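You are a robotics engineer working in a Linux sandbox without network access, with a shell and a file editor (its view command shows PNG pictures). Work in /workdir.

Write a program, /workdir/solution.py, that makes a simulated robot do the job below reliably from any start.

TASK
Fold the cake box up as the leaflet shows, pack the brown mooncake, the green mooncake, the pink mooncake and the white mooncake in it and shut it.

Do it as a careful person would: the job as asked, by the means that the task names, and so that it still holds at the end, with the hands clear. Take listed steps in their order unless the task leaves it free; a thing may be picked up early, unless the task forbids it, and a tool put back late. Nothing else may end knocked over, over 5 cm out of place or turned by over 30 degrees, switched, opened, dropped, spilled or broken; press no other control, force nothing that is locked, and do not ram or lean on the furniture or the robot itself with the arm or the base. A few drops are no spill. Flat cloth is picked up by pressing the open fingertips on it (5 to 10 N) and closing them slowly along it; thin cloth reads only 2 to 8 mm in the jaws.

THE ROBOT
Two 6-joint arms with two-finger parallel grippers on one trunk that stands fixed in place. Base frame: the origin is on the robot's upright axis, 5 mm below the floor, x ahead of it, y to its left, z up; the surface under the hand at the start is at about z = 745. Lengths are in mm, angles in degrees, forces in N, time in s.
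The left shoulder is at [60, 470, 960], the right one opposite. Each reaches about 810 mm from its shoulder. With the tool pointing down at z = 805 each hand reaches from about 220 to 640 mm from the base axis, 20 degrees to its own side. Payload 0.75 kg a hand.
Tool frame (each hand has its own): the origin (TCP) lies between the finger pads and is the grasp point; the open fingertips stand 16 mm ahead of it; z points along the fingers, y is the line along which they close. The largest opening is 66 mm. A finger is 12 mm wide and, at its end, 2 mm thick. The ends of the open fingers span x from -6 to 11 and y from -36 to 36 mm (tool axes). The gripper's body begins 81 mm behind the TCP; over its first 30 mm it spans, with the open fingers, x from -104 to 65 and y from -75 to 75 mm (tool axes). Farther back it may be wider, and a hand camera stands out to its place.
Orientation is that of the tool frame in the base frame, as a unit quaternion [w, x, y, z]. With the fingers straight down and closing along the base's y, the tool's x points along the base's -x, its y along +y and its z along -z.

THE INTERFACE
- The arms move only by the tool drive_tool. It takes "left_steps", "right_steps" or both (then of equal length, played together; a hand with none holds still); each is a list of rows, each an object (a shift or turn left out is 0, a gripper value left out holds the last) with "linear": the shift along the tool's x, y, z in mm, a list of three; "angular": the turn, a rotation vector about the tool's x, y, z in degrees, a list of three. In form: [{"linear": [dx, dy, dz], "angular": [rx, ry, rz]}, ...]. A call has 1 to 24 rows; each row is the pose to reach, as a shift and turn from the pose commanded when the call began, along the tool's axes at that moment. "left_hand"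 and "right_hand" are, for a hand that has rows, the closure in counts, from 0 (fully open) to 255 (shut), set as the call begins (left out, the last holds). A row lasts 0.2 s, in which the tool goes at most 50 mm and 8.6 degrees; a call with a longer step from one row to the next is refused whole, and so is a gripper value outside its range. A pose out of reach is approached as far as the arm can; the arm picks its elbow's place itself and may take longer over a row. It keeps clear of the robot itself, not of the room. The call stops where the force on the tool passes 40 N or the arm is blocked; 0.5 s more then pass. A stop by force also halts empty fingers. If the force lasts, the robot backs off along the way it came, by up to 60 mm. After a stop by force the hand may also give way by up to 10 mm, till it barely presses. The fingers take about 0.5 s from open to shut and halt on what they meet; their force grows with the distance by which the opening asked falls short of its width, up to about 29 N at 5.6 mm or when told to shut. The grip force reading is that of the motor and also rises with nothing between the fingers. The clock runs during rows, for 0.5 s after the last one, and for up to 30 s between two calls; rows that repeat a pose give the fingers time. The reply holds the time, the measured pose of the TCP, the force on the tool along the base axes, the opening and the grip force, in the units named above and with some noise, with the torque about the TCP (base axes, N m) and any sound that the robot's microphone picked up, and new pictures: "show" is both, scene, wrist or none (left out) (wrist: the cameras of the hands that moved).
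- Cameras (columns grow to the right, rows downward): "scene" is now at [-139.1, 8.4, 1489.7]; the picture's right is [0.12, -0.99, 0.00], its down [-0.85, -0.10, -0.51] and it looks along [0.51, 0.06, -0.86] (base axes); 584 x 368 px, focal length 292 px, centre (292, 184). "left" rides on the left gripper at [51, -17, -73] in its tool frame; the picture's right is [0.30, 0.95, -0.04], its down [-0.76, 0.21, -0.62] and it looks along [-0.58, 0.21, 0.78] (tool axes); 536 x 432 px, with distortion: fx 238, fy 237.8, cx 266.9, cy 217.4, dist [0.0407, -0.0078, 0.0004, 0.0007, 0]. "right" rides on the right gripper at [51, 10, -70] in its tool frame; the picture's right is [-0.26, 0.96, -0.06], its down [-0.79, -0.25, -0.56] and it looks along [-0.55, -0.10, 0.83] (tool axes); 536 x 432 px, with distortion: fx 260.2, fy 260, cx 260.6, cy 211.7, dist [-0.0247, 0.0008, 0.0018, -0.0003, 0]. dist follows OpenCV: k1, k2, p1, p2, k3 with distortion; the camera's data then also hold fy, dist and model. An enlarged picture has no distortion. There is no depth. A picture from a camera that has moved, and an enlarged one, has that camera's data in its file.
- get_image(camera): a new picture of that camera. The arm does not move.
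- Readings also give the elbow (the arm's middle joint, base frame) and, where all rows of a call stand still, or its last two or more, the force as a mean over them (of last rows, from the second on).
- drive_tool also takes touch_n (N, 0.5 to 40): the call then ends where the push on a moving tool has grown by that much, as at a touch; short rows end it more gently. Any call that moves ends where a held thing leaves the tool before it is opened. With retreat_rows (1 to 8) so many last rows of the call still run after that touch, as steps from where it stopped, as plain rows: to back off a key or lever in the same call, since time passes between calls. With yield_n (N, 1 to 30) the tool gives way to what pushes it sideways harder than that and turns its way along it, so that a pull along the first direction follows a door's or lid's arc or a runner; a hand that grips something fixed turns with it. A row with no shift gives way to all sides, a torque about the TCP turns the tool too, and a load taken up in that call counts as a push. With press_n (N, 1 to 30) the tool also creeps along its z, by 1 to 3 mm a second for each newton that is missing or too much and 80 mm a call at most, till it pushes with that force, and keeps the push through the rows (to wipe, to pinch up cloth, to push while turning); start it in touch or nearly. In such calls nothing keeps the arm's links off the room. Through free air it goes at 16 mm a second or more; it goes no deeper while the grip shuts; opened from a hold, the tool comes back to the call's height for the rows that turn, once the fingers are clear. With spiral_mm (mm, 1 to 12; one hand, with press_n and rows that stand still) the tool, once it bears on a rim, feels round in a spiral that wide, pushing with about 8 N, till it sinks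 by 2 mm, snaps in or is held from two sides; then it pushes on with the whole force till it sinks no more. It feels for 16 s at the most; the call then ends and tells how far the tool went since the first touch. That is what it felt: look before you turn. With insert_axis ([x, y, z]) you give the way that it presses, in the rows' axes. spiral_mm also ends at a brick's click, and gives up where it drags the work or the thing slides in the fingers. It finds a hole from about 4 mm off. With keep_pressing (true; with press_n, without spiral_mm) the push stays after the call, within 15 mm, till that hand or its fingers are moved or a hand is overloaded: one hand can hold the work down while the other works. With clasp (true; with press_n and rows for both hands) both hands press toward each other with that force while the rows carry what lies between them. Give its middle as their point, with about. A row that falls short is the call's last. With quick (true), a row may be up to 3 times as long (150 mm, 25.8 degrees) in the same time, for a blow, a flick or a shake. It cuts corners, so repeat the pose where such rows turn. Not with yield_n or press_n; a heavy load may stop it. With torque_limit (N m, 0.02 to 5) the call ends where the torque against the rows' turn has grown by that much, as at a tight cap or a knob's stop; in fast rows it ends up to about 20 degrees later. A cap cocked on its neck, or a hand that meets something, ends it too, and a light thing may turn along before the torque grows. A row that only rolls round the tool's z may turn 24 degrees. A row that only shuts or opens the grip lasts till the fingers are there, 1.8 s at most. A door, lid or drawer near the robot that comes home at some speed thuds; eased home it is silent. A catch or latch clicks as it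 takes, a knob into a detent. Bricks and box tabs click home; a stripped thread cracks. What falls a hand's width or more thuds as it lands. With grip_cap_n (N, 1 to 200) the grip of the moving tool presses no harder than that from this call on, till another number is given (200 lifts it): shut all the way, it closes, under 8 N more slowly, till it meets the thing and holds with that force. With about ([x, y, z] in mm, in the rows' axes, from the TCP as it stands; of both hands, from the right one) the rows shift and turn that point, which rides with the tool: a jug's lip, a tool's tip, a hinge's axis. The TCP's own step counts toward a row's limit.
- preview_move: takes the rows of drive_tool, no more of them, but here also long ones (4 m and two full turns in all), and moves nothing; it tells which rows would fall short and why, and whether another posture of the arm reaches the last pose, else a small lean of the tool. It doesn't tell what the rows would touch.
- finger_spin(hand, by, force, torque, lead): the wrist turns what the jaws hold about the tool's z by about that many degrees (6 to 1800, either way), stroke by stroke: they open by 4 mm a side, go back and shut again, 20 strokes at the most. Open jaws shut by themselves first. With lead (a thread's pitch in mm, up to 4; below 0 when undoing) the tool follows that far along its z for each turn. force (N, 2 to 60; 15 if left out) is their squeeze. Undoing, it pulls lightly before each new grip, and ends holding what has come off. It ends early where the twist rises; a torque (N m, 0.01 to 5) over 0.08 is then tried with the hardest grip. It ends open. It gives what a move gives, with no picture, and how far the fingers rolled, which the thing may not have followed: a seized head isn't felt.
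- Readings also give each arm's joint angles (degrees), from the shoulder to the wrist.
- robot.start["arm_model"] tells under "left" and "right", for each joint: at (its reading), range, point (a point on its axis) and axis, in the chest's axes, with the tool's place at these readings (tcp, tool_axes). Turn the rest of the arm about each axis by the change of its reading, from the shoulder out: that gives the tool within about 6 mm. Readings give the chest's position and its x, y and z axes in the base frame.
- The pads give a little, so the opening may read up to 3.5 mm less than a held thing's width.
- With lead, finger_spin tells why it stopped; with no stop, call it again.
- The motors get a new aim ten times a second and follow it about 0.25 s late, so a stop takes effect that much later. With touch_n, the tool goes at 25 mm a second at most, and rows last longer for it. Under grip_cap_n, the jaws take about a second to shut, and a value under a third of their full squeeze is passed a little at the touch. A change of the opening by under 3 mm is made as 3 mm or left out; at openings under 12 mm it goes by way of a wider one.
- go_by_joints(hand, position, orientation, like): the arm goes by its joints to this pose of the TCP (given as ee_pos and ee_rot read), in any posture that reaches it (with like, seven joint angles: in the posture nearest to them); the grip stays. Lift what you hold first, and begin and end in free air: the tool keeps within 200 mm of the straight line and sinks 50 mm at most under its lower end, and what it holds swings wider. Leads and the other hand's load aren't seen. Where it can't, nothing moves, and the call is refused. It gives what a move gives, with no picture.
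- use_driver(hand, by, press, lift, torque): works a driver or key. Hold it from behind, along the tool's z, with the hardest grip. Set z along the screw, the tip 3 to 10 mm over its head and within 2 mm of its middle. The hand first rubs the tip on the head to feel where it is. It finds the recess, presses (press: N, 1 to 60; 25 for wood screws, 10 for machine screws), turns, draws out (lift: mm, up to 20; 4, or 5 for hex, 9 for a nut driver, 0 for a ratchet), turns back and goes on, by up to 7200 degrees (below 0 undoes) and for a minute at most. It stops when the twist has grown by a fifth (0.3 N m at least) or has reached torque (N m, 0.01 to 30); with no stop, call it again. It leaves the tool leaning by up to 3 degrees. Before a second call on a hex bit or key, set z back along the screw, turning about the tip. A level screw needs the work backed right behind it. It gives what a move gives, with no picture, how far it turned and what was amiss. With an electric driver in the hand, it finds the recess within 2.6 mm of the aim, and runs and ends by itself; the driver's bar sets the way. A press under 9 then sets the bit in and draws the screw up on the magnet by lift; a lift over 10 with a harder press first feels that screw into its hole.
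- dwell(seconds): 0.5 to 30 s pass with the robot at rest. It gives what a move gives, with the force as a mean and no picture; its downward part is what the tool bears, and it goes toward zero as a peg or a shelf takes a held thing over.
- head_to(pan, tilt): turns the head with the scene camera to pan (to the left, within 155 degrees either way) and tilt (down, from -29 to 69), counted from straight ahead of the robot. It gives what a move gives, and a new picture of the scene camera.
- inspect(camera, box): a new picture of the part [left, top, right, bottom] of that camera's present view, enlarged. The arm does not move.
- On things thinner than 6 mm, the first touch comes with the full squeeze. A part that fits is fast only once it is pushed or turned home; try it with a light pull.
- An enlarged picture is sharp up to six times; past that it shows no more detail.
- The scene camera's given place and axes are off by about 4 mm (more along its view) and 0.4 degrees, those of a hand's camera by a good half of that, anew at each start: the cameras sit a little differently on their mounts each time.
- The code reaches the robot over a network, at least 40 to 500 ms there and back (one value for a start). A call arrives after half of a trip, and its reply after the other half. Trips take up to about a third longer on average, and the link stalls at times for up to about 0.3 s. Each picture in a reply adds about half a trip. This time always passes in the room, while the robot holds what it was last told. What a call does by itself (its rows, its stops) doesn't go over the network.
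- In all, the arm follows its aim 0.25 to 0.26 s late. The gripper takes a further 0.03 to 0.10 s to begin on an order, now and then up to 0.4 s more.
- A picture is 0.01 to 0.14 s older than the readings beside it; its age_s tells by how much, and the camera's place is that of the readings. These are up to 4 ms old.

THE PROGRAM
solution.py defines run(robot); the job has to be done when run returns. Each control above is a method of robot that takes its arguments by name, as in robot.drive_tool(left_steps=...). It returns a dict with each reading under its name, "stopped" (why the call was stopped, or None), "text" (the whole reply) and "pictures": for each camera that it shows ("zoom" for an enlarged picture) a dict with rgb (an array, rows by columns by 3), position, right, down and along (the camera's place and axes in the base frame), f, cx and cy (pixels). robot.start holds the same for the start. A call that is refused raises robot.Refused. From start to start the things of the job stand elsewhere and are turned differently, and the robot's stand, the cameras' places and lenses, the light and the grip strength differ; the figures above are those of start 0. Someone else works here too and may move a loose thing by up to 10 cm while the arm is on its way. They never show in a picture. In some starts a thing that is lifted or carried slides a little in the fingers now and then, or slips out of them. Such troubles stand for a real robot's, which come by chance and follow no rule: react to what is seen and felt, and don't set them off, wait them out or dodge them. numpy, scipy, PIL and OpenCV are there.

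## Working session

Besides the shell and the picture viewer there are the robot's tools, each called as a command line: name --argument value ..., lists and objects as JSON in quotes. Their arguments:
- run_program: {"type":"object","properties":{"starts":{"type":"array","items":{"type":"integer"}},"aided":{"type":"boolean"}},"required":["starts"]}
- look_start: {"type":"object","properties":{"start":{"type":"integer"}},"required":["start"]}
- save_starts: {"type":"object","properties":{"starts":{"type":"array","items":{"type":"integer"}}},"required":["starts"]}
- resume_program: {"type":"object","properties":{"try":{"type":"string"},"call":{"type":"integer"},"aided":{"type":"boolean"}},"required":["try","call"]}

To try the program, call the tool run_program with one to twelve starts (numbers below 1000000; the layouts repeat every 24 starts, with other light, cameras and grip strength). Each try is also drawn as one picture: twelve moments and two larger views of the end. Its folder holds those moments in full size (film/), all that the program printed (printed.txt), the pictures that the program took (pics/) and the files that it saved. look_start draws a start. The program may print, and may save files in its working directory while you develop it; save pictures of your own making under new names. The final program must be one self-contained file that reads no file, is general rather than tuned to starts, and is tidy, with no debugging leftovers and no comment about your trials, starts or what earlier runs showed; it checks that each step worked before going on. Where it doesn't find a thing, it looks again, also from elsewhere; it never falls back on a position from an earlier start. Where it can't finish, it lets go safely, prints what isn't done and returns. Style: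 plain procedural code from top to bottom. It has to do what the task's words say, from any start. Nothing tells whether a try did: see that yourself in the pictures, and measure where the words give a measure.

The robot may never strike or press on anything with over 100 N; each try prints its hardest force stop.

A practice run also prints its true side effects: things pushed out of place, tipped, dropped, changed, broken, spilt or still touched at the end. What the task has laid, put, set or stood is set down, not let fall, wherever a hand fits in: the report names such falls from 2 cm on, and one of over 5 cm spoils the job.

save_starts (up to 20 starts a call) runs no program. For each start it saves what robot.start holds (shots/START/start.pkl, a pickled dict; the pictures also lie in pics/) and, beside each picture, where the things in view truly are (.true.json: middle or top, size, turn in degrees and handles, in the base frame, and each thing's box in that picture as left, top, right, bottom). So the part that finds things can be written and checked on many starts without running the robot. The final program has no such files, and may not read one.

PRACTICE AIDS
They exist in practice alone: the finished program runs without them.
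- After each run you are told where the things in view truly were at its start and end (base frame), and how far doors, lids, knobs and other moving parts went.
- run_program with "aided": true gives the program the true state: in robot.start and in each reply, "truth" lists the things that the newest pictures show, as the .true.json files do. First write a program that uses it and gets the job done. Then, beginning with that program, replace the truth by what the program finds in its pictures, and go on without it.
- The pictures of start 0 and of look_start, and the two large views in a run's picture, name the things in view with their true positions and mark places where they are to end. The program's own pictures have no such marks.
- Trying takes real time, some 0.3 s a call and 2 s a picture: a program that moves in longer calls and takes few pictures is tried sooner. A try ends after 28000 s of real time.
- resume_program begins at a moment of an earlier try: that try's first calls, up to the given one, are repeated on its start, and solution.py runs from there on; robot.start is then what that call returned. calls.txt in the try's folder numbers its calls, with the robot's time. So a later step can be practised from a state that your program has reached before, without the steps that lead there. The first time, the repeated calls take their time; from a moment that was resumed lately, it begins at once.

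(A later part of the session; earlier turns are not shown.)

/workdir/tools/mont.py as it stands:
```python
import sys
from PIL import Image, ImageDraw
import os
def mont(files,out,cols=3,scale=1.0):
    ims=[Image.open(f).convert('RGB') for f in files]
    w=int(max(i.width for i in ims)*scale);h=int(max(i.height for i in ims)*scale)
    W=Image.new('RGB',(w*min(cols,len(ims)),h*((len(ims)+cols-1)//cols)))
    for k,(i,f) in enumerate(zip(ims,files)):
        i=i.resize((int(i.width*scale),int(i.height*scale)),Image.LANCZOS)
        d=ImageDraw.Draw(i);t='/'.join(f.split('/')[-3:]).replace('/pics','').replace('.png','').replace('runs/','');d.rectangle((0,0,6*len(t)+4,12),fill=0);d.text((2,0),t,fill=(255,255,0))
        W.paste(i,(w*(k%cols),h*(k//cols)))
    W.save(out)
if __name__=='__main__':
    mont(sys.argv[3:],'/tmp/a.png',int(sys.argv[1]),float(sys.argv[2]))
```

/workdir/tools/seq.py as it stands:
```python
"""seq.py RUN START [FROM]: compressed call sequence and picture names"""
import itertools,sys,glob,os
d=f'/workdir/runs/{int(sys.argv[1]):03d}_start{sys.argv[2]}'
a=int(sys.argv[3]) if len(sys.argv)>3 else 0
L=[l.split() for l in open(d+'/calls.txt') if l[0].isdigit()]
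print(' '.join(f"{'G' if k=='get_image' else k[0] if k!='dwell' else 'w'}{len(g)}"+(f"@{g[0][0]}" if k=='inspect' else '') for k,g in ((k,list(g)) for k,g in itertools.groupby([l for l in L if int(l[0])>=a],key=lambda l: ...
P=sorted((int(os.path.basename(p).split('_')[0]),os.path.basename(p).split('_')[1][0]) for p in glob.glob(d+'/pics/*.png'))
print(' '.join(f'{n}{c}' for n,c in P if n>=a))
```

run_program --starts '[4811,4812,4813,4814,4815,4816,4817,4818,4819,4820,4821,4822]'

```text
start 4811: the program ran to its end; ended at 1619 s after 844 calls; force stops 0; side effects: none; picture: runs/088_start4811/film.png
truly, at the start (base frame, mm): cake box middle [486.0, 288.0, 735.0], turned -32.0 degrees; brown mooncake middle [423.0, -79.0, 747.0], turned -118.0 degrees; cake box inside top [487.0, 289.0, 736.0], turned -32.0 degrees; green mooncake middle [290.0, -183.0, 747.0], turned -1.0 degrees; pink mooncake middle [583.0, -70.0, 747.0], turned 150.0 degrees; white mooncake middle [529.0, 21.0, 747.0], turned -173.0 degrees; cake box left front ear middle [336.0, 260.0, 735.0], turned to -0.0 degrees (shut 90.0, open 0.0); cake box wall top middle [416.0, 176.0, 735.0], turned to -0.0 degrees (shut 90.0, open 0.0); cake box front wall middle [431.0, 201.0, 735.0], turned to -0.0 degrees (shut 90.0, open 0.0); cake box inner wall middle [401.0, 152.0, 735.0], turned to -0.0 degrees (shut 90.0, open 0.0); cake box left side middle [391.0, 347.0, 735.0], turned to -0.0 degrees (shut 90.0, open 0.0); cake box right front ear middle [526.0, 141.0, 735.0], turned to -0.0 degrees (shut 90.0, open 0.0); cake box right side middle [581.0, 228.0, 735.0], turned to -0.0 degrees (shut 90.0, open 0.0); cake box left back ear middle [445.0, 433.0, 735.0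], turned to 0.0 degrees (shut 90.0, open 0.0); cake box back wall middle [540.0, 374.0, 735.0], turned to -0.0 degrees (shut 90.0, open 0.0); cake box right back ear middle [635.0, 314.0, 735.0], turned to 0.0 degrees (shut 90.0, open 0.0)
truly, at the end (base frame, mm): cake box middle [403.0, -30.0, 735.0], turned -4.0 degrees
truly, parts that move: cake box left front ear turns from 90 (shut) to 0 (open) degrees: -0 at the start, -35.2 to 147.9 on the way, 89.6 at the end; cake box wall top turns from 90 (shut) to 0 (open) degrees: -0 at the start, -0.1 to 83.2 on the way, 80.9 at the end; cake box front wall turns from 90 (shut) to 0 (open) degrees: -0 at the start, -4.1 to 92.2 on the way, 89.5 at the end; cake box inner wall turns from 90 (shut) to 0 (open) degrees: -0 at the start, -0 to 125.4 on the way, 98.2 at the end; cake box left side turns from 90 (shut) to 0 (open) degrees: -0 at the start, -0 to 148.7 on the way, 88.9 at the end; cake box right front ear turns from 90 (shut) to 0 (open) degrees: -0 at the start, -15.9 to 148.3 on the way, 89.6 at the end; cake box right side turns from 90 (shut) to 0 (open) degrees: -0 at the start, -0 to 142 on the way, 89.4 at the end; cake box left back ear turns from 90 (shut) to 0 (open) degrees: 0 at the start, -35.2 to 147.7 on the way, 90.1 at the end
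The box is folded, packed and shut.

start 4812: the program ran to its end; ended at 1580 s after 785 calls; force stops 0; side effects: none; picture: runs/088_start4812/film.png
truly, at the start (base frame, mm): cake box middle [416.0, 22.0, 751.0], turned 14.0 degrees; brown mooncake middle [438.0, -201.0, 764.0], turned 20.0 degrees; cake box inside top [416.0, 24.0, 752.0], turned 14.0 degrees; green mooncake middle [343.0, -290.0, 764.0], turned -156.0 degrees; pink mooncake middle [315.0, -201.0, 764.0], turned 108.0 degrees; white mooncake middle [564.0, -297.0, 764.0], turned 137.0 degrees; cake box left side middle [308.0, -5.0, 751.0], turned to 0.0 degrees (shut 90.0, open 0.0); cake box left back ear middle [283.0, 94.0, 751.0], turned to 0.0 degrees (shut 90.0, open 0.0); cake box back wall middle [391.0, 121.0, 751.0], turned to -0.0 degrees (shut 90.0, open 0.0); cake box left front ear middle [333.0, -105.0, 751.0], turned to -0.0 degrees (shut 90.0, open 0.0); cake box front wall middle [441.0, -77.0, 751.0], turned to -0.0 degrees (shut 90.0, open 0.0); cake box left lid wing middle [268.0, 194.0, 751.0], turned to 0.0 degrees (shut 90.0, open 0.0); cake box lid middle [368.0, 216.0, 751.0], turned to -0.0 degrees (shut 90.0, open 0.0); cake box right side middle [525.0, 50.0, 751.0], turned to -0.0 degrees (shut 90.0, open 0.0); cake box wall top middle [449.0, -105.0, 751.0], turned to -0.0 degrees (shut 90.0, open 0.0); cake box right back ear middle [500.0, 148.0, 751.0], turned to 0.0 degrees (shut 90.0, open 0.0)
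truly, at the end (base frame, mm): cake box middle [380.0, -28.0, 751.0], turned -3.0 degrees
truly, parts that move: cake box left side turns from 90 (shut) to 0 (open) degrees: 0 at the start, 0 to 143.5 on the way, 89.1 at the end; cake box left back ear turns from 90 (shut) to 0 (open) degrees: 0 at the start, -19.8 to 148.1 on the way, 89.6 at the end; cake box back wall turns from 90 (shut) to 0 (open) degrees: -0 at the start, -2.6 to 90.5 on the way, 89.6 at the end; cake box left front ear turns from 90 (shut) to 0 (open) degrees: -0 at the start, -19.8 to 147.9 on the way, 89.6 at the end; cake box front wall turns from 90 (shut) to 0 (open) degrees: -0 at the start, -3.7 to 91.4 on the way, 89.4 at the end; cake box left lid wing turns from 90 (shut) to 0 (open) degrees: 0 at the start, 0 to 153.5 on the way, 88.1 at the end; cake box lid turns from 90 (shut) to 0 (open) degrees: -0 at the start, -0.1 to 91.7 on the way, 91.7 at the end; cake box right side turns from 90 (shut) to 0 (open) degrees: -0 at the start, -0 to 139.8 on the way, 89.4 at the end
The box is folded, packed and shut.

start 4813: the program ran to its end; ended at 1565 s after 777 calls; force stops 0; side effects: none; picture: runs/088_start4813/film.png
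truly, at the start (base frame, mm): cake box middle [433.0, 76.0, 742.0], turned 20.0 degrees; brown mooncake middle [263.0, -230.0, 755.0], turned 6.0 degrees; cake box inside top [433.0, 77.0, 744.0], turned 20.0 degrees; green mooncake middle [437.0, -327.0, 755.0], turned -60.0 degrees; pink mooncake middle [557.0, -183.0, 755.0], turned 54.0 degrees; white mooncake middle [360.0, -149.0, 755.0], turned 117.0 degrees; cake box left side middle [328.0, 37.0, 742.0], turned to -0.0 degrees (shut 90.0, open 0.0); cake box left back ear middle [293.0, 133.0, 742.0], turned to 0.0 degrees (shut 90.0, open 0.0); cake box left front ear middle [363.0, -59.0, 742.0], turned to -0.0 degrees (shut 90.0, open 0.0); cake box back wall middle [398.0, 172.0, 742.0], turned to -0.0 degrees (shut 90.0, open 0.0); cake box front wall middle [468.0, -20.0, 742.0], turned to -0.0 degrees (shut 90.0, open 0.0); cake box wall top middle [478.0, -48.0, 742.0], turned to -0.0 degrees (shut 90.0, open 0.0); cake box inner wall middle [488.0, -74.0, 742.0], turned to -0.0 degrees (shut 90.0, open 0.0); cake box left lid wing middle [269.0, 231.0, 742.0], turned to 0.0 degrees (shut 90.0, open 0.0); cake box right side middle [539.0, 114.0, 742.0], turned to -0.0 degrees (shut 90.0, open 0.0); cake box lid middle [365.0, 263.0, 742.0], turned to 0.0 degrees (shut 90.0, open 0.0)
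truly, at the end (base frame, mm): cake box middle [375.0, -24.0, 742.0], turned -2.0 degrees; cake box inside top [375.0, -22.0, 744.0], turned -2.0 degrees
truly, parts that move: cake box left side turns from 90 (shut) to 0 (open) degrees: -0 at the start, -0 to 148.1 on the way, 89.6 at the end; cake box left back ear turns from 90 (shut) to 0 (open) degrees: 0 at the start, -32.9 to 148.4 on the way, 90 at the end; cake box left front ear turns from 90 (shut) to 0 (open) degrees: -0 at the start, -32.9 to 147.5 on the way, 89.6 at the end; cake box back wall turns from 90 (shut) to 0 (open) degrees: -0 at the start, -1.8 to 90.5 on the way, 87.4 at the end; cake box front wall turns from 90 (shut) to 0 (open) degrees: -0 at the start, -0.1 to 90.6 on the way, 89.5 at the end; cake box wall top turns from 90 (shut) to 0 (open) degrees: -0 at the start, -0.1 to 82.6 on the way, 79.3 at the end; cake box inner wall turns from 90 (shut) to 0 (open) degrees: -0 at the start, -0 to 138.3 on the way, 99.7 at the end; cake box left lid wing turns from 90 (shut) to 0 (open) degrees: 0 at the start, 0 to 152.3 on the way, 88.4 at the end
The box is folded, packed and shut.

start 4814: the program ran to its end; ended at 1583 s after 813 calls; force stops 0; side effects: none; picture: runs/088_start4814/film.png
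truly, at the start (base frame, mm): cake box middle [425.0, 167.0, 751.0], turned 21.0 degrees; brown mooncake middle [301.0, -47.0, 762.0], turned -23.0 degrees; cake box inside top [425.0, 169.0, 752.0], turned 21.0 degrees; green mooncake middle [405.0, -322.0, 762.0], turned 106.0 degrees; pink mooncake middle [591.0, -75.0, 762.0], turned -75.0 degrees; white mooncake middle [378.0, -120.0, 762.0], turned 135.0 degrees; cake box left side middle [321.0, 126.0, 751.0], turned to -0.0 degrees (shut 90.0, open 0.0); cake box left back ear middle [284.0, 221.0, 751.0], turned to 0.0 degrees (shut 90.0, open 0.0); cake box back wall middle [388.0, 262.0, 751.0], turned to -0.0 degrees (shut 90.0, open 0.0); cake box left front ear middle [358.0, 31.0, 751.0], turned to -0.0 degrees (shut 90.0, open 0.0); cake box front wall middle [462.0, 72.0, 751.0], turned to -0.0 degrees (shut 90.0, open 0.0); cake box left lid wing middle [257.0, 319.0, 751.0], turned to 0.0 degrees (shut 90.0, open 0.0); cake box wall top middle [473.0, 45.0, 751.0], turned to -0.0 degrees (shut 90.0, open 0.0); cake box lid middle [353.0, 353.0, 751.0], turned to 0.0 degrees (shut 90.0, open 0.0); cake box inner wall middle [483.0, 18.0, 751.0], turned to -0.0 degrees (shut 90.0, open 0.0); cake box right side middle [530.0, 208.0, 751.0], turned to -0.0 degrees (shut 90.0, open 0.0)
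truly, at the end (base frame, mm): cake box middle [372.0, -36.0, 751.0], turned -3.0 degrees
truly, parts that move: cake box left side turns from 90 (shut) to 0 (open) degrees: -0 at the start, -0 to 142.7 on the way, 89 at the end; cake box left back ear turns from 90 (shut) to 0 (open) degrees: 0 at the start, -18 to 148.5 on the way, 89.6 at the end; cake box back wall turns from 90 (shut) to 0 (open) degrees: -0 at the start, -2.1 to 90.5 on the way, 88.4 at the end; cake box left front ear turns from 90 (shut) to 0 (open) degrees: -0 at the start, -18 to 147.7 on the way, 89.6 at the end; cake box front wall turns from 90 (shut) to 0 (open) degrees: -0 at the start, -2.7 to 91.4 on the way, 89.5 at the end; cake box left lid wing turns from 90 (shut) to 0 (open) degrees: 0 at the start, 0 to 152.5 on the way, 87.9 at the end; cake box wall top turns from 90 (shut) to 0 (open) degrees: -0 at the start, -0.1 to 85 on the way, 82.6 at the end; cake box lid turns from 90 (shut) to 0 (open) degrees: 0 at the start, -0.1 to 92.7 on the way, 92.7 at the end
The box is folded, packed and shut.

start 4815: the program ran to its end; ended at 1749 s after 924 calls; force stops 0; side effects: none; picture: runs/088_start4815/film.png
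truly, at the start (base frame, mm): cake box middle [444.0, 25.0, 749.0], turned 21.0 degrees; brown mooncake middle [698.0, -157.0, 761.0], turned 177.0 degrees; cake box inside top [444.0, 26.0, 750.0], turned 21.0 degrees; green mooncake middle [399.0, -168.0, 761.0], turned -173.0 degrees; pink mooncake middle [290.0, -156.0, 761.0], turned -60.0 degrees; white mooncake middle [472.0, -299.0, 761.0], turned 55.0 degrees; cake box left back ear middle [303.0, 79.0, 749.0], turned to 0.0 degrees (shut 90.0, open 0.0); cake box back wall middle [407.0, 120.0, 749.0], turned to -0.0 degrees (shut 90.0, open 0.0); cake box left side middle [340.0, -16.0, 749.0], turned to -0.0 degrees (shut 90.0, open 0.0); cake box left lid wing middle [276.0, 177.0, 749.0], turned to 0.0 degrees (shut 90.0, open 0.0); cake box lid middle [372.0, 211.0, 749.0], turned to 0.0 degrees (shut 90.0, open 0.0); cake box right back ear middle [511.0, 160.0, 749.0], turned to 0.0 degrees (shut 90.0, open 0.0); cake box left front ear middle [377.0, -111.0, 749.0], turned to -0.0 degrees (shut 90.0, open 0.0); cake box front wall middle [481.0, -70.0, 749.0], turned to -0.0 degrees (shut 90.0, open 0.0); cake box right side middle [549.0, 66.0, 749.0], turned to -0.0 degrees (shut 90.0, open 0.0); cake box right lid wing middle [465.0, 250.0, 749.0], turned to 0.0 degrees (shut 90.0, open 0.0)
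truly, at the end (base frame, mm): cake box middle [382.0, -32.0, 749.0], turned -3.0 degrees
truly, parts that move: cake box left back ear turns from 90 (shut) to 0 (open) degrees: 0 at the start, -17.5 to 148.3 on the way, 89.6 at the end; cake box back wall turns from 90 (shut) to 0 (open) degrees: -0 at the start, -2.5 to 90.6 on the way, 89.3 at the end; cake box left side turns from 90 (shut) to 0 (open) degrees: -0 at the start, -0 to 142.6 on the way, 89.3 at the end; cake box left lid wing turns from 90 (shut) to 0 (open) degrees: 0 at the start, 0 to 157 on the way, 91.8 at the end; cake box lid turns from 90 (shut) to 0 (open) degrees: 0 at the start, -0.9 to 91.8 on the way, 91.8 at the end; cake box right back ear turns from 90 (shut) to 0 (open) degrees: 0 at the start, -22.8 to 149.9 on the way, 90 at the end; cake box left front ear turns from 90 (shut) to 0 (open) degrees: -0 at the start, -17.5 to 147.7 on the way, 89.6 at the end; cake box front wall turns from 90 (shut) to 0 (open) degrees: -0 at the start, -1.7 to 90.5 on the way, 89.5 at the end
The box is folded, packed and shut.

start 4816: the program ran to its end; ended at 1776 s after 827 calls; force stops 0; side effects: none; picture: runs/088_start4816/film.png
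truly, at the start (base frame, mm): cake box middle [520.0, 250.0, 743.0], turned -6.0 degrees; brown mooncake middle [391.0, 28.0, 754.0], turned 17.0 degrees; cake box inside top [521.0, 252.0, 744.0], turned -6.0 degrees; green mooncake middle [555.0, 14.0, 754.0], turned -73.0 degrees; pink mooncake middle [322.0, 15.0, 754.0], turned 86.0 degrees; white mooncake middle [368.0, -155.0, 754.0], turned 78.0 degrees; cake box left side middle [409.0, 262.0, 743.0], turned to -0.0 degrees (shut 90.0, open 0.0); cake box left front ear middle [398.0, 161.0, 743.0], turned to -0.0 degrees (shut 90.0, open 0.0); cake box inner wall middle [502.0, 91.0, 743.0], turned to -0.0 degrees (shut 90.0, open 0.0); cake box left back ear middle [420.0, 364.0, 743.0], turned to 0.0 degrees (shut 90.0, open 0.0); cake box wall top middle [506.0, 120.0, 743.0], turned to -0.0 degrees (shut 90.0, open 0.0); cake box front wall middle [509.0, 148.0, 743.0], turned to -0.0 degrees (shut 90.0, open 0.0); cake box back wall middle [532.0, 352.0, 743.0], turned to -0.0 degrees (shut 90.0, open 0.0); cake box left lid wing middle [442.0, 462.0, 743.0], turned to 0.0 degrees (shut 90.0, open 0.0); cake box right front ear middle [620.0, 136.0, 743.0], turned to -0.0 degrees (shut 90.0, open 0.0); cake box lid middle [543.0, 448.0, 743.0], turned to 0.0 degrees (shut 90.0, open 0.0)
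truly, at the end (base frame, mm): cake box middle [379.0, -28.0, 743.0], turned -3.0 degrees
truly, parts that move: cake box left side turns from 90 (shut) to 0 (open) degrees: -0 at the start, -0 to 144.4 on the way, 88.9 at the end; cake box left front ear turns from 90 (shut) to 0 (open) degrees: -0 at the start, -22.3 to 147.7 on the way, 89.6 at the end; cake box inner wall turns from 90 (shut) to 0 (open) degrees: -0 at the start, -0 to 120.9 on the way, 97.3 at the end; cake box left back ear turns from 90 (shut) to 0 (open) degrees: 0 at the start, -22.3 to 148.2 on the way, 90.2 at the end; cake box wall top turns from 90 (shut) to 0 (open) degrees: -0 at the start, -0.1 to 83.9 on the way, 81.9 at the end; cake box front wall turns from 90 (shut) to 0 (open) degrees: -0 at the start, -1.9 to 92.2 on the way, 89.5 at the end; cake box back wall turns from 90 (shut) to 0 (open) degrees: -0 at the start, -2.3 to 90.5 on the way, 88 at the end; cake box left lid wing turns from 90 (shut) to 0 (open) degrees: 0 at the start, 0 to 155.5 on the way, 90.4 at the end
The box is folded, packed and shut.

start 4817: the program ran to its end; ended at 1700 s after 797 calls; force stops 0; side effects: none; picture: runs/088_start4817/film.png
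truly, at the start (base frame, mm): cake box middle [368.0, 280.0, 744.0], turned -22.0 degrees; brown mooncake middle [436.0, -58.0, 755.0], turned -46.0 degrees; cake box inside top [369.0, 282.0, 745.0], turned -22.0 degrees; green mooncake middle [523.0, -154.0, 755.0], turned 159.0 degrees; pink mooncake middle [378.0, 23.0, 755.0], turned 71.0 degrees; white mooncake middle [522.0, 58.0, 755.0], turned -144.0 degrees; cake box front wall middle [330.0, 185.0, 744.0], turned to 0.0 degrees (shut 90.0, open 0.0); cake box right side middle [472.0, 238.0, 744.0], turned to 0.0 degrees (shut 90.0, open 0.0); cake box wall top middle [319.0, 158.0, 744.0], turned to 0.0 degrees (shut 90.0, open 0.0); cake box right front ear middle [434.0, 143.0, 744.0], turned to -0.0 degrees (shut 90.0, open 0.0); cake box inner wall middle [309.0, 132.0, 744.0], turned to 0.0 degrees (shut 90.0, open 0.0); cake box back wall middle [406.0, 375.0, 744.0], turned to -0.0 degrees (shut 90.0, open 0.0); cake box left side middle [264.0, 322.0, 744.0], turned to 0.0 degrees (shut 90.0, open 0.0); cake box left front ear middle [226.0, 227.0, 744.0], turned to -0.0 degrees (shut 90.0, open 0.0); cake box right back ear middle [510.0, 333.0, 744.0], turned to 0.0 degrees (shut 90.0, open 0.0); cake box left back ear middle [302.0, 416.0, 744.0], turned to 0.0 degrees (shut 90.0, open 0.0)
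truly, at the end (base frame, mm): cake box middle [376.0, -24.0, 744.0], turned -6.0 degrees
truly, parts that move: cake box front wall turns from 90 (shut) to 0 (open) degrees: 0 at the start, -2.9 to 91.6 on the way, 89.5 at the end; cake box right side turns from 90 (shut) to 0 (open) degrees: 0 at the start, 0 to 147 on the way, 89.4 at the end; cake box wall top turns from 90 (shut) to 0 (open) degrees: 0 at the start, -0.1 to 84 on the way, 83.9 at the end; cake box right front ear turns from 90 (shut) to 0 (open) degrees: -0 at the start, -27.9 to 147.2 on the way, 89.6 at the end; cake box inner wall turns from 90 (shut) to 0 (open) degrees: 0 at the start, 0 to 119.9 on the way, 95.3 at the end; cake box back wall turns from 90 (shut) to 0 (open) degrees: -0 at the start, -2.9 to 90.5 on the way, 87.6 at the end; cake box left side turns from 90 (shut) to 0 (open) degrees: 0 at the start, 0 to 146.2 on the way, 89 at the end; cake box left front ear turns from 90 (shut) to 0 (open) degrees: -0 at the start, -27.5 to 147.8 on the way, 89.6 at the end
The box is folded, packed and shut.

start 4818: the program ran to its end; ended at 1902 s after 794 calls; force stops 0; side effects: none; picture: runs/088_start4818/film.png
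truly, at the start (base frame, mm): cake box middle [371.0, 134.0, 745.0], turned -10.0 degrees; brown mooncake middle [537.0, -134.0, 758.0], turned -74.0 degrees; cake box inside top [371.0, 136.0, 747.0], turned -10.0 degrees; green mooncake middle [511.0, -264.0, 758.0], turned 124.0 degrees; pink mooncake middle [395.0, -173.0, 758.0], turned 49.0 degrees; white mooncake middle [307.0, -223.0, 758.0], turned 11.0 degrees; cake box left front ear middle [243.0, 52.0, 745.0], turned to -0.0 degrees (shut 90.0, open 0.0); cake box left side middle [260.0, 153.0, 745.0], turned to -0.0 degrees (shut 90.0, open 0.0); cake box front wall middle [354.0, 33.0, 745.0], turned to -0.0 degrees (shut 90.0, open 0.0); cake box wall top middle [349.0, 5.0, 745.0], turned to -0.0 degrees (shut 90.0, open 0.0); cake box inner wall middle [344.0, -23.0, 745.0], turned to -0.0 degrees (shut 90.0, open 0.0); cake box left back ear middle [277.0, 253.0, 745.0], turned to 0.0 degrees (shut 90.0, open 0.0); cake box back wall middle [388.0, 235.0, 745.0], turned to -0.0 degrees (shut 90.0, open 0.0); cake box right front ear middle [464.0, 15.0, 745.0], turned to -0.0 degrees (shut 90.0, open 0.0); cake box right side middle [481.0, 116.0, 745.0], turned to -0.0 degrees (shut 90.0, open 0.0); cake box right back ear middle [498.0, 216.0, 745.0], turned to 0.0 degrees (shut 90.0, open 0.0)
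truly, at the end (base frame, mm): cake box middle [380.0, -32.0, 745.0], turned -5.0 degrees
truly, parts that move: cake box left front ear turns from 90 (shut) to 0 (open) degrees: -0 at the start, -21.7 to 147.5 on the way, 89.6 at the end; cake box left side turns from 90 (shut) to 0 (open) degrees: -0 at the start, -0 to 144 on the way, 89.5 at the end; cake box front wall turns from 90 (shut) to 0 (open) degrees: -0 at the start, -3.8 to 91.2 on the way, 89.4 at the end; cake box wall top turns from 90 (shut) to 0 (open) degrees: -0 at the start, -0.4 to 92 on the way, 91.4 at the end; cake box inner wall turns from 90 (shut) to 0 (open) degrees: -0 at the start, -0 to 106.3 on the way, 87.8 at the end; cake box left back ear turns from 90 (shut) to 0 (open) degrees: 0 at the start, -21.7 to 148.4 on the way, 89.5 at the end; cake box back wall turns from 90 (shut) to 0 (open) degrees: -0 at the start, -2.4 to 90.5 on the way, 88.4 at the end; cake box right front ear turns from 90 (shut) to 0 (open) degrees: -0 at the start, -20.7 to 147.4 on the way, 89.6 at the end
The box is folded, packed and shut.

start 4819: the program ran to its end; ended at 2040 s after 797 calls; force stops 1, the hardest at 40 N; side effects: none; picture: runs/088_start4819/film.png
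truly, at the start (base frame, mm): cake box middle [445.0, 139.0, 735.0], turned -22.0 degrees; brown mooncake middle [321.0, -91.0, 747.0], turned 128.0 degrees; cake box inside top [445.0, 141.0, 736.0], turned -22.0 degrees; green mooncake middle [432.0, -260.0, 747.0], turned 152.0 degrees; pink mooncake middle [500.0, -95.0, 747.0], turned -105.0 degrees; white mooncake middle [281.0, -143.0, 747.0], turned -46.0 degrees; cake box left front ear middle [302.0, 87.0, 735.0], turned to -0.0 degrees (shut 90.0, open 0.0); cake box left side middle [341.0, 182.0, 735.0], turned to -0.0 degrees (shut 90.0, open 0.0); cake box front wall middle [406.0, 45.0, 735.0], turned to -0.0 degrees (shut 90.0, open 0.0); cake box wall top middle [395.0, 18.0, 735.0], turned to -0.0 degrees (shut 90.0, open 0.0); cake box inner wall middle [384.0, -8.0, 735.0], turned to -0.0 degrees (shut 90.0, open 0.0); cake box left back ear middle [380.0, 276.0, 735.0], turned to 0.0 degrees (shut 90.0, open 0.0); cake box back wall middle [483.0, 234.0, 735.0], turned to -0.0 degrees (shut 90.0, open 0.0); cake box right front ear middle [509.0, 2.0, 735.0], turned to -0.0 degrees (shut 90.0, open 0.0); cake box right side middle [548.0, 97.0, 735.0], turned to -0.0 degrees (shut 90.0, open 0.0); cake box right back ear middle [587.0, 191.0, 735.0], turned to 0.0 degrees (shut 90.0, open 0.0)
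truly, at the end (base frame, mm): cake box middle [411.0, -66.0, 735.0], turned -3.0 degrees; brown mooncake middle [445.0, -32.0, 750.0], turned 150.0 degrees; cake box inside top [411.0, -64.0, 736.0], turned -3.0 degrees; green mooncake middle [378.0, -28.0, 750.0], turned -129.0 degrees; pink mooncake middle [441.0, -92.0, 750.0], turned -19.0 degrees; white mooncake middle [375.0, -88.0, 750.0], turned -4.0 degrees; cake box lid flap middle [426.0, 198.0, 811.0], turned to 61.1 degrees (shut 90.0, open 0.0)
truly, parts that move: cake box left front ear turns from 90 (shut) to 0 (open) degrees: -0 at the start, -19.3 to 147.7 on the way, 89.6 at the end; cake box left side turns from 90 (shut) to 0 (open) degrees: -0 at the start, -0 to 143.1 on the way, 89.1 at the end; cake box front wall turns from 90 (shut) to 0 (open) degrees: -0 at the start, -2.2 to 91.8 on the way, 89.5 at the end; cake box wall top turns from 90 (shut) to 0 (open) degrees: -0 at the start, -0.1 to 88.5 on the way, 85.3 at the end; cake box inner wall turns from 90 (shut) to 0 (open) degrees: -0 at the start, -0 to 123.5 on the way, 93.8 at the end; cake box left back ear turns from 90 (shut) to 0 (open) degrees: 0 at the start, -19.3 to 148.2 on the way, 85.5 at the end; cake box back wall turns from 90 (shut) to 0 (open) degrees: -0 at the start, -1.4 to 90.5 on the way, 37.3 at the end; cake box right front ear turns from 90 (shut) to 0 (open) degrees: -0 at the start, -14.3 to 148.5 on the way, 89.6 at the end
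Stopped: the box doesn't look as it should. Not done: shutting the lid.

start 4820: the program ran to its end; ended at 1688 s after 773 calls; force stops 0; side effects: none; picture: runs/088_start4820/film.png
truly, at the start (base frame, mm): cake box middle [416.0, 367.0, 735.0], turned 13.0 degrees; brown mooncake middle [439.0, -59.0, 745.0], turned -139.0 degrees; cake box inside top [415.0, 369.0, 736.0], turned 13.0 degrees; green mooncake middle [441.0, -172.0, 745.0], turned -77.0 degrees; pink mooncake middle [417.0, 59.0, 745.0], turned 44.0 degrees; white mooncake middle [554.0, -107.0, 745.0], turned -101.0 degrees; cake box left side middle [306.0, 342.0, 735.0], turned to -0.0 degrees (shut 90.0, open 0.0); cake box left front ear middle [330.0, 242.0, 735.0], turned to -0.0 degrees (shut 90.0, open 0.0); cake box front wall middle [439.0, 267.0, 735.0], turned to -0.0 degrees (shut 90.0, open 0.0); cake box left back ear middle [284.0, 441.0, 735.0], turned to 0.0 degrees (shut 90.0, open 0.0); cake box wall top middle [445.0, 239.0, 735.0], turned to -0.0 degrees (shut 90.0, open 0.0); cake box back wall middle [393.0, 467.0, 735.0], turned to -0.0 degrees (shut 90.0, open 0.0); cake box inner wall middle [451.0, 212.0, 735.0], turned to -0.0 degrees (shut 90.0, open 0.0); cake box right side middle [525.0, 392.0, 735.0], turned to -0.0 degrees (shut 90.0, open 0.0); cake box right front ear middle [548.0, 292.0, 735.0], turned to -0.0 degrees (shut 90.0, open 0.0); cake box right back ear middle [502.0, 491.0, 735.0], turned to 0.0 degrees (shut 90.0, open 0.0)
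truly, at the end (base frame, mm): cake box middle [373.0, -27.0, 735.0], turned -2.0 degrees
truly, parts that move: cake box left side turns from 90 (shut) to 0 (open) degrees: -0 at the start, -0 to 143.9 on the way, 89.2 at the end; cake box left front ear turns from 90 (shut) to 0 (open) degrees: -0 at the start, -21.1 to 148 on the way, 89.6 at the end; cake box front wall turns from 90 (shut) to 0 (open) degrees: -0 at the start, -1.6 to 92.5 on the way, 89.4 at the end; cake box left back ear turns from 90 (shut) to 0 (open) degrees: 0 at the start, -21 to 148.1 on the way, 89.5 at the end; cake box wall top turns from 90 (shut) to 0 (open) degrees: -0 at the start, -0.1 to 89.2 on the way, 87.9 at the end; cake box back wall turns from 90 (shut) to 0 (open) degrees: -0 at the start, -1.6 to 90.5 on the way, 88.4 at the end; cake box inner wall turns from 90 (shut) to 0 (open) degrees: -0 at the start, -0 to 110.6 on the way, 91.3 at the end; cake box right side turns from 90 (shut) to 0 (open) degrees: -0 at the start, -0 to 141.1 on the way, 89.4 at the end
The box is folded, packed and shut.

start 4821: the program ran to its end; ended at 1792 s after 867 calls; force stops 0; side effects: none; picture: runs/088_start4821/film.png
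truly, at the start (base frame, mm): cake box middle [377.0, 345.0, 734.0], turned -3.0 degrees; brown mooncake middle [471.0, 108.0, 747.0], turned -57.0 degrees; cake box inside top [377.0, 347.0, 736.0], turned -3.0 degrees; green mooncake middle [365.0, 22.0, 747.0], turned 164.0 degrees; pink mooncake middle [293.0, 4.0, 747.0], turned -21.0 degrees; white mooncake middle [530.0, 207.0, 747.0], turned 43.0 degrees; cake box inner wall middle [370.0, 186.0, 734.0], turned to -0.0 degrees (shut 90.0, open 0.0); cake box wall top middle [371.0, 214.0, 734.0], turned to -0.0 degrees (shut 90.0, open 0.0); cake box left side middle [265.0, 350.0, 734.0], turned to -0.0 degrees (shut 90.0, open 0.0); cake box left back ear middle [270.0, 452.0, 734.0], turned to 0.0 degrees (shut 90.0, open 0.0); cake box back wall middle [382.0, 447.0, 734.0], turned to -0.0 degrees (shut 90.0, open 0.0); cake box front wall middle [372.0, 243.0, 734.0], turned to -0.0 degrees (shut 90.0, open 0.0); cake box left front ear middle [261.0, 248.0, 734.0], turned to -0.0 degrees (shut 90.0, open 0.0); cake box right front ear middle [484.0, 237.0, 734.0], turned to -0.0 degrees (shut 90.0, open 0.0); cake box right side middle [489.0, 340.0, 734.0], turned to -0.0 degrees (shut 90.0, open 0.0); cake box left lid wing middle [286.0, 552.0, 734.0], turned to 0.0 degrees (shut 90.0, open 0.0)
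truly, at the end (base frame, mm): cake box middle [383.0, -29.0, 734.0], turned -3.0 degrees
truly, parts that move: cake box inner wall turns from 90 (shut) to 0 (open) degrees: -0 at the start, -0 to 121.1 on the way, 95.8 at the end; cake box wall top turns from 90 (shut) to 0 (open) degrees: -0 at the start, -0.1 to 85.7 on the way, 83.4 at the end; cake box left side turns from 90 (shut) to 0 (open) degrees: -0 at the start, -0 to 150.6 on the way, 89.4 at the end; cake box left back ear turns from 90 (shut) to 0 (open) degrees: 0 at the start, -43.5 to 148.5 on the way, 89.5 at the end; cake box back wall turns from 90 (shut) to 0 (open) degrees: -0 at the start, -1.8 to 90.6 on the way, 87.9 at the end; cake box front wall turns from 90 (shut) to 0 (open) degrees: -0 at the start, -2.6 to 91.6 on the way, 89.5 at the end; cake box left front ear turns from 90 (shut) to 0 (open) degrees: -0 at the start, -43.5 to 147.5 on the way, 89.6 at the end; cake box right front ear turns from 90 (shut) to 0 (open) degrees: -0 at the start, -14 to 147.9 on the way, 89.6 at the end
The box is folded, packed and shut.

start 4822: the program ran to its end; ended at 1608 s after 812 calls; force stops 0; side effects: none; picture: runs/088_start4822/film.png
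truly, at the start (base frame, mm): cake box middle [484.0, 246.0, 749.0], turned 2.0 degrees; brown mooncake middle [537.0, -91.0, 761.0], turned 34.0 degrees; cake box inside top [484.0, 248.0, 751.0], turned 2.0 degrees; green mooncake middle [400.0, -31.0, 761.0], turned 15.0 degrees; pink mooncake middle [460.0, 22.0, 761.0], turned -170.0 degrees; white mooncake middle [417.0, -115.0, 761.0], turned -117.0 degrees; cake box left front ear middle [375.0, 141.0, 749.0], turned to -0.0 degrees (shut 90.0, open 0.0); cake box left side middle [372.0, 243.0, 749.0], turned to -0.0 degrees (shut 90.0, open 0.0); cake box left back ear middle [369.0, 345.0, 749.0], turned to 0.0 degrees (shut 90.0, open 0.0); cake box front wall middle [487.0, 144.0, 749.0], turned to -0.0 degrees (shut 90.0, open 0.0); cake box wall top middle [488.0, 115.0, 749.0], turned to -0.0 degrees (shut 90.0, open 0.0); cake box inner wall middle [489.0, 87.0, 749.0], turned to -0.0 degrees (shut 90.0, open 0.0); cake box back wall middle [481.0, 349.0, 749.0], turned to -0.0 degrees (shut 90.0, open 0.0); cake box left lid wing middle [377.0, 446.0, 749.0], turned to 0.0 degrees (shut 90.0, open 0.0); cake box right front ear middle [599.0, 147.0, 749.0], turned to -0.0 degrees (shut 90.0, open 0.0); cake box right side middle [596.0, 249.0, 749.0], turned to -0.0 degrees (shut 90.0, open 0.0)
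truly, at the end (base frame, mm): cake box middle [419.0, -30.0, 749.0], turned -4.0 degrees
truly, parts that move: cake box left front ear turns from 90 (shut) to 0 (open) degrees: -0 at the start, -29.3 to 147.7 on the way, 89.6 at the end; cake box left side turns from 90 (shut) to 0 (open) degrees: -0 at the start, -0 to 147.3 on the way, 88.9 at the end; cake box left back ear turns from 90 (shut) to 0 (open) degrees: 0 at the start, -29.3 to 148.8 on the way, 89.5 at the end; cake box front wall turns from 90 (shut) to 0 (open) degrees: -0 at the start, -3.2 to 91.5 on the way, 89.5 at the end; cake box wall top turns from 90 (shut) to 0 (open) degrees: -0 at the start, -0.1 to 83 on the way, 80.6 at the end; cake box inner wall turns from 90 (shut) to 0 (open) degrees: -0 at the start, -0 to 125.3 on the way, 98.5 at the end; cake box back wall turns from 90 (shut) to 0 (open) degrees: -0 at the start, -2.3 to 90.5 on the way, 88.1 at the end; cake box left lid wing turns from 90 (shut) to 0 (open) degrees: 0 at the start, 0 to 150.8 on the way, 87.9 at the end
The box is folded, packed and shut.
```

```bash
cd /workdir && python3 tools/seq.py 88 4819 640; cd runs/088_start4819/pics; F=$(ls *_zoom.png | sort -n | tail -26); python3 - <<'EOF'
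import glob,cv2,numpy as np
z=sorted(glob.glob('*_zoom.png'),key=lambda f:int(f.split('_')[0]))
pick=[z[i] for i in (-23,-22,-9,-6,-5,-1)]
ims=[]
for f in pick:
    im=cv2.imread(f);cv2.putText(im,f,(5,20),0,.7,(255,255,0),2);ims.append(im)
cv2.imwrite('/tmp/a.png',np.vstack([np.hstack(ims[i:i+2]) for i in range(0,6,2)]))
EOF
```

```text
d18 g1 d1 g1 i1@661 d6 g1 d2 g1 i1@672 d11 i1@684 d4 w1 d4 g1 d2 g1 i4@698 d11 g1 i3@714 d11 g1 i3@729 d11 g1 i3@744 d11 g1 i3@759 d10 g1 d1 g1 d1 g1 d1 g1 w1 i1@780 G1 i1@782 G1 i1@784 G1 i1@786 G1 i2@788 G1 i1@791 G1 i1@793 G1 i1@795 G1 i1@797
655z 680z 721z 732z 745z 759z 760z 761z 762z 765r 776z 777z 778z 780r 791z 792z 793z 795r 807z 808z 809z 811r 822z 823z 824z 844z 845s 846z 847s 848z 849s 850z 851s 852z 853z 854s 855z 856s 857z 858s 859z 860s 861z
```

View /tmp/a.png

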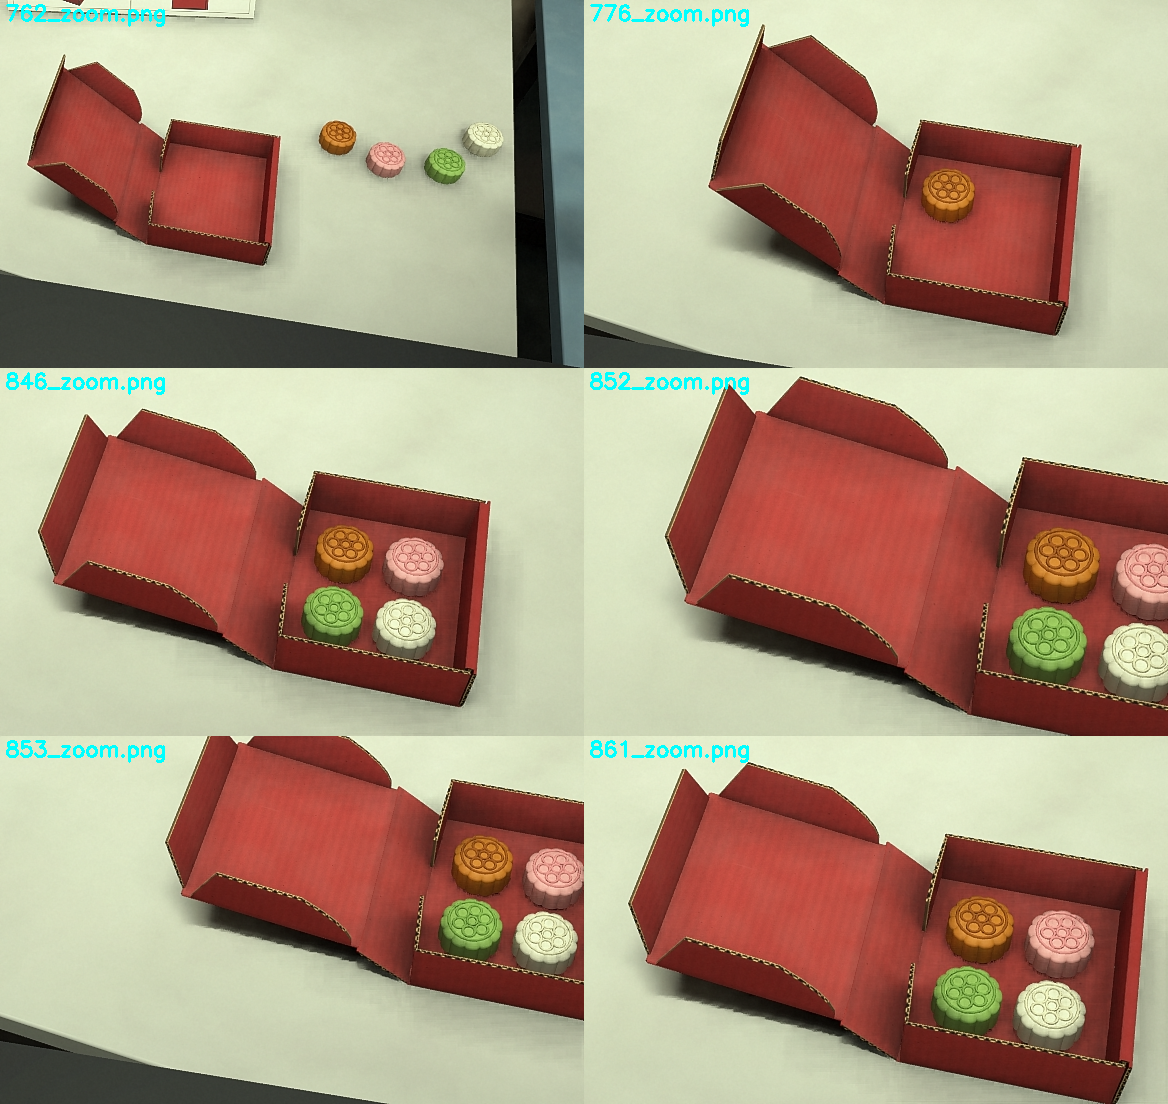

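```bash
cd /workdir && f(){ sed -n "$2,$3p" runs/$1/calls.txt | awk 'NR>1{printf "%s:%.1f%s ", $1,$2-t,substr($4,1,1)} {t=$2} END{print ""}'; }; f 088_start4819 761 780; f 087_start4810 753 764; f 088_start4819 672 697; ls runs/088_start4819/film; python3 tools/mont.py 3 0.8 $(ls runs/088_start4819/film/* | tail -6)
```

```text
762:7.2d 763:2.5d 764:1.9d 765:1.7d 766:4.2d 767:3.4d 768:3.6d 769:1.8d 770:2.1d 771:1.7d 772:1.3g 773:3.9d 774:1.3g 775:2.1d 776:1.3g 777:3.6d 778:1.2g 779:4.1d 780:0.5i 
754:6.8d 755:2.2d 756:1.7d 757:1.4d 758:3.7d 759:3.1d 760:5.3d 761:3.3d 762:2.5d 763:0.3i 764:7.0d 
673:5.0d 674:2.4d 675:1.9d 676:1.6d 677:3.8d 678:1.8d 679:3.4d 680:5.1d 681:2.4d 682:2.0d 683:1.4d 684:0.6i 685:8.0d 686:4.3d 687:5.9d 688:2.7d 689:3.1d 690:5.9d 691:1.6d 692:2.7d 693:4.0d 694:1.3g 695:1.6d 696:3.4d 697:1.3g 
00_0s.png
01_59s.png
02_148s.png
03_244s.png
04_396s.png
05_767s.png
06_952s.png
07_1309s.png
08_1613s.png
09_1909s.png
10_2007s.png
11_2040s.png
```

View /tmp/a.png

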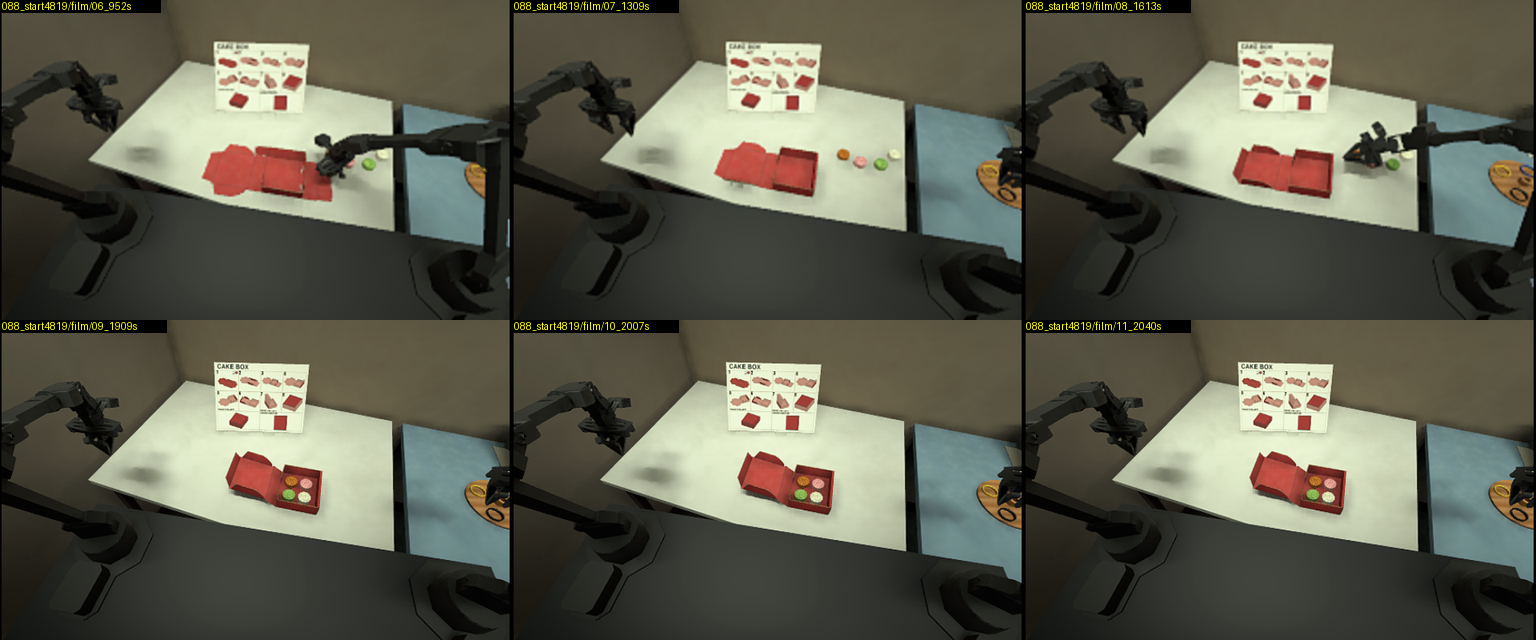

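```bash
cd /workdir && cat > solution.py <<'EOF'
def run(robot):
    r = robot.start
    print(r["stopped"])
    for k in ("left_ee_pos", "left_force", "right_ee_pos", "right_force"):
        print(k, r[k])
    seen = {}
    for r in (robot.inspect(camera="scene", box=[220, 110, 430, 250]), robot.get_image(camera="left"), robot.get_image(camera="right")):
        for t in r["truth"]:
            seen[t["name"].replace("cake box ", "")] = round(t["now"]) if "now" in t else (t["centre"], t.get("tilt"))
    print({k: v for k, v in seen.items() if "mooncake" not in k})
EOF
```

```text
(no output)
```

resume_program --try "088_start4819" --call 768 --aided true

```text
start 4819: the program crashed; ended at 1879 s after 3 calls; force stops 1, the hardest at 40 N; side effects: cake box front is still touched; cake box roll is still touched; cake box lid is still touched; picture: runs/089_start4819/film.png
truly, at the start (base frame, mm): cake box middle [445.0, 139.0, 735.0], turned -22.0 degrees; brown mooncake middle [321.0, -91.0, 747.0], turned 128.0 degrees; cake box inside top [445.0, 141.0, 736.0], turned -22.0 degrees; green mooncake middle [432.0, -260.0, 747.0], turned 152.0 degrees; pink mooncake middle [500.0, -95.0, 747.0], turned -105.0 degrees; white mooncake middle [281.0, -143.0, 747.0], turned -46.0 degrees; cake box left front ear middle [302.0, 87.0, 735.0], turned to -0.0 degrees (shut 90.0, open 0.0); cake box left side middle [341.0, 182.0, 735.0], turned to -0.0 degrees (shut 90.0, open 0.0); cake box front wall middle [406.0, 45.0, 735.0], turned to -0.0 degrees (shut 90.0, open 0.0); cake box wall top middle [395.0, 18.0, 735.0], turned to -0.0 degrees (shut 90.0, open 0.0); cake box inner wall middle [384.0, -8.0, 735.0], turned to -0.0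 degrees (shut 90.0, open 0.0); cake box left back ear middle [380.0, 276.0, 735.0], turned to 0.0 degrees (shut 90.0, open 0.0); cake box back wall middle [483.0, 234.0, 735.0], turned to -0.0 degrees (shut 90.0, open 0.0); cake box right front ear middle [509.0, 2.0, 735.0], turned to -0.0 degrees (shut 90.0, open 0.0); cake box right side middle [548.0, 97.0, 735.0], turned to -0.0 degrees (shut 90.0, open 0.0); cake box right back ear middle [587.0, 191.0, 735.0], turned to 0.0 degrees (shut 90.0, open 0.0)
truly, at the end (base frame, mm): cake box middle [410.0, -48.0, 735.0], turned -4.0 degrees; brown mooncake middle [445.0, -15.0, 750.0], turned 149.0 degrees; cake box inside top [411.0, -46.0, 736.0], turned -4.0 degrees; green mooncake middle [378.0, -10.0, 750.0], turned -130.0 degrees; pink mooncake middle [441.0, -74.0, 750.0], turned -19.0 degrees; white mooncake middle [375.0, -69.0, 750.0], turned -4.0 degrees; cake box lid flap middle [425.0, 154.0, 878.0], turned to 61.1 degrees (shut 90.0, open 0.0); cake box wall top middle [405.0, -120.0, 786.0], turned to 85.4 degrees (shut 90.0, open 0.0); cake box front wall middle [405.0, -124.0, 760.0], turned to 90.5 degrees (shut 90.0, open 0.0); cake box inner wall middle [405.0, -117.0, 761.0], turned to 93.8 degrees (shut 90.0, open 0.0); cake box lid middle [420.0, 93.0, 821.0], turned to -57.4 degrees (shut 90.0, open 0.0); cake box left lid wing middle [338.0, 92.0, 840.0], turned to 88.1 degrees (shut 90.0, open 0.0); cake box right side middle [497.0, -54.0, 760.0], turned to 89.1 degrees (shut 90.0, open 0.0); cake box right lid wing middle [503.0, 80.0, 840.0], turned to 86.3 degrees (shut 90.0, open 0.0); cake box left side middle [324.0, -41.0, 760.0], turned to 89.1 degrees (shut 90.0, open 0.0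); cake box right back ear middle [474.0, 22.0, 761.0], turned to 89.4 degrees (shut 90.0, open 0.0)
truly, parts that move: cake box left front ear turns from 90 (shut) to 0 (open) degrees: -0 at the start, -19.3 to 147.7 on the way, 90 at the end; cake box left side turns from 90 (shut) to 0 (open) degrees: -0 at the start, -0 to 143.1 on the way, 89.1 at the end; cake box front wall turns from 90 (shut) to 0 (open) degrees: -0 at the start, -2.2 to 91.8 on the way, 90.5 at the end; cake box wall top turns from 90 (shut) to 0 (open) degrees: -0 at the start, -0.1 to 88.5 on the way, 85.4 at the end; cake box inner wall turns from 90 (shut) to 0 (open) degrees: -0 at the start, -0 to 123.5 on the way, 93.8 at the end; cake box left back ear turns from 90 (shut) to 0 (open) degrees: 0 at the start, -19.3 to 148.2 on the way, 85.3 at the end; cake box back wall turns from 90 (shut) to 0 (open) degrees: -0 at the start, -1.4 to 90.5 on the way, 40.5 at the end; cake box right front ear turns from 90 (shut) to 0 (open) degrees: -0 at the start, -14.3 to 148.5 on the way, 90 at the end
stopped in row 13 (left hand): the force on the tool passed its limit at 40 N (the readings are from after the stop); the commanded pose is now the measured one
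left_ee_pos [397.2, 177.5, 859.7]
left_force [5.8, -1.3, -1.9]
right_ee_pos [441.1, -136.5, 795.9]
right_force [0.0, -4.1, 1.9]
Traceback (most recent call last):
  File "solution.py", line 9, in run
    seen[t["name"].replace("cake box ", "")] = round(t["now"]) if "now" in t else (t["centre"], t.get("tilt"))
                                                                                   ~^^^^^^^^^^
KeyError: 'centre'
```

```bash
cd /workdir && cp dev/final_087.py solution.py && ls runs/089_start4819/pics/*.png | tail -6; python3 tools/mont.py 3 0.9 $(ls runs/089_start4819/pics/*.png | tail -3)
```

```text
runs/089_start4819/pics/834_zoom.png
runs/089_start4819/pics/835_left.png
runs/089_start4819/pics/836_right.png
```

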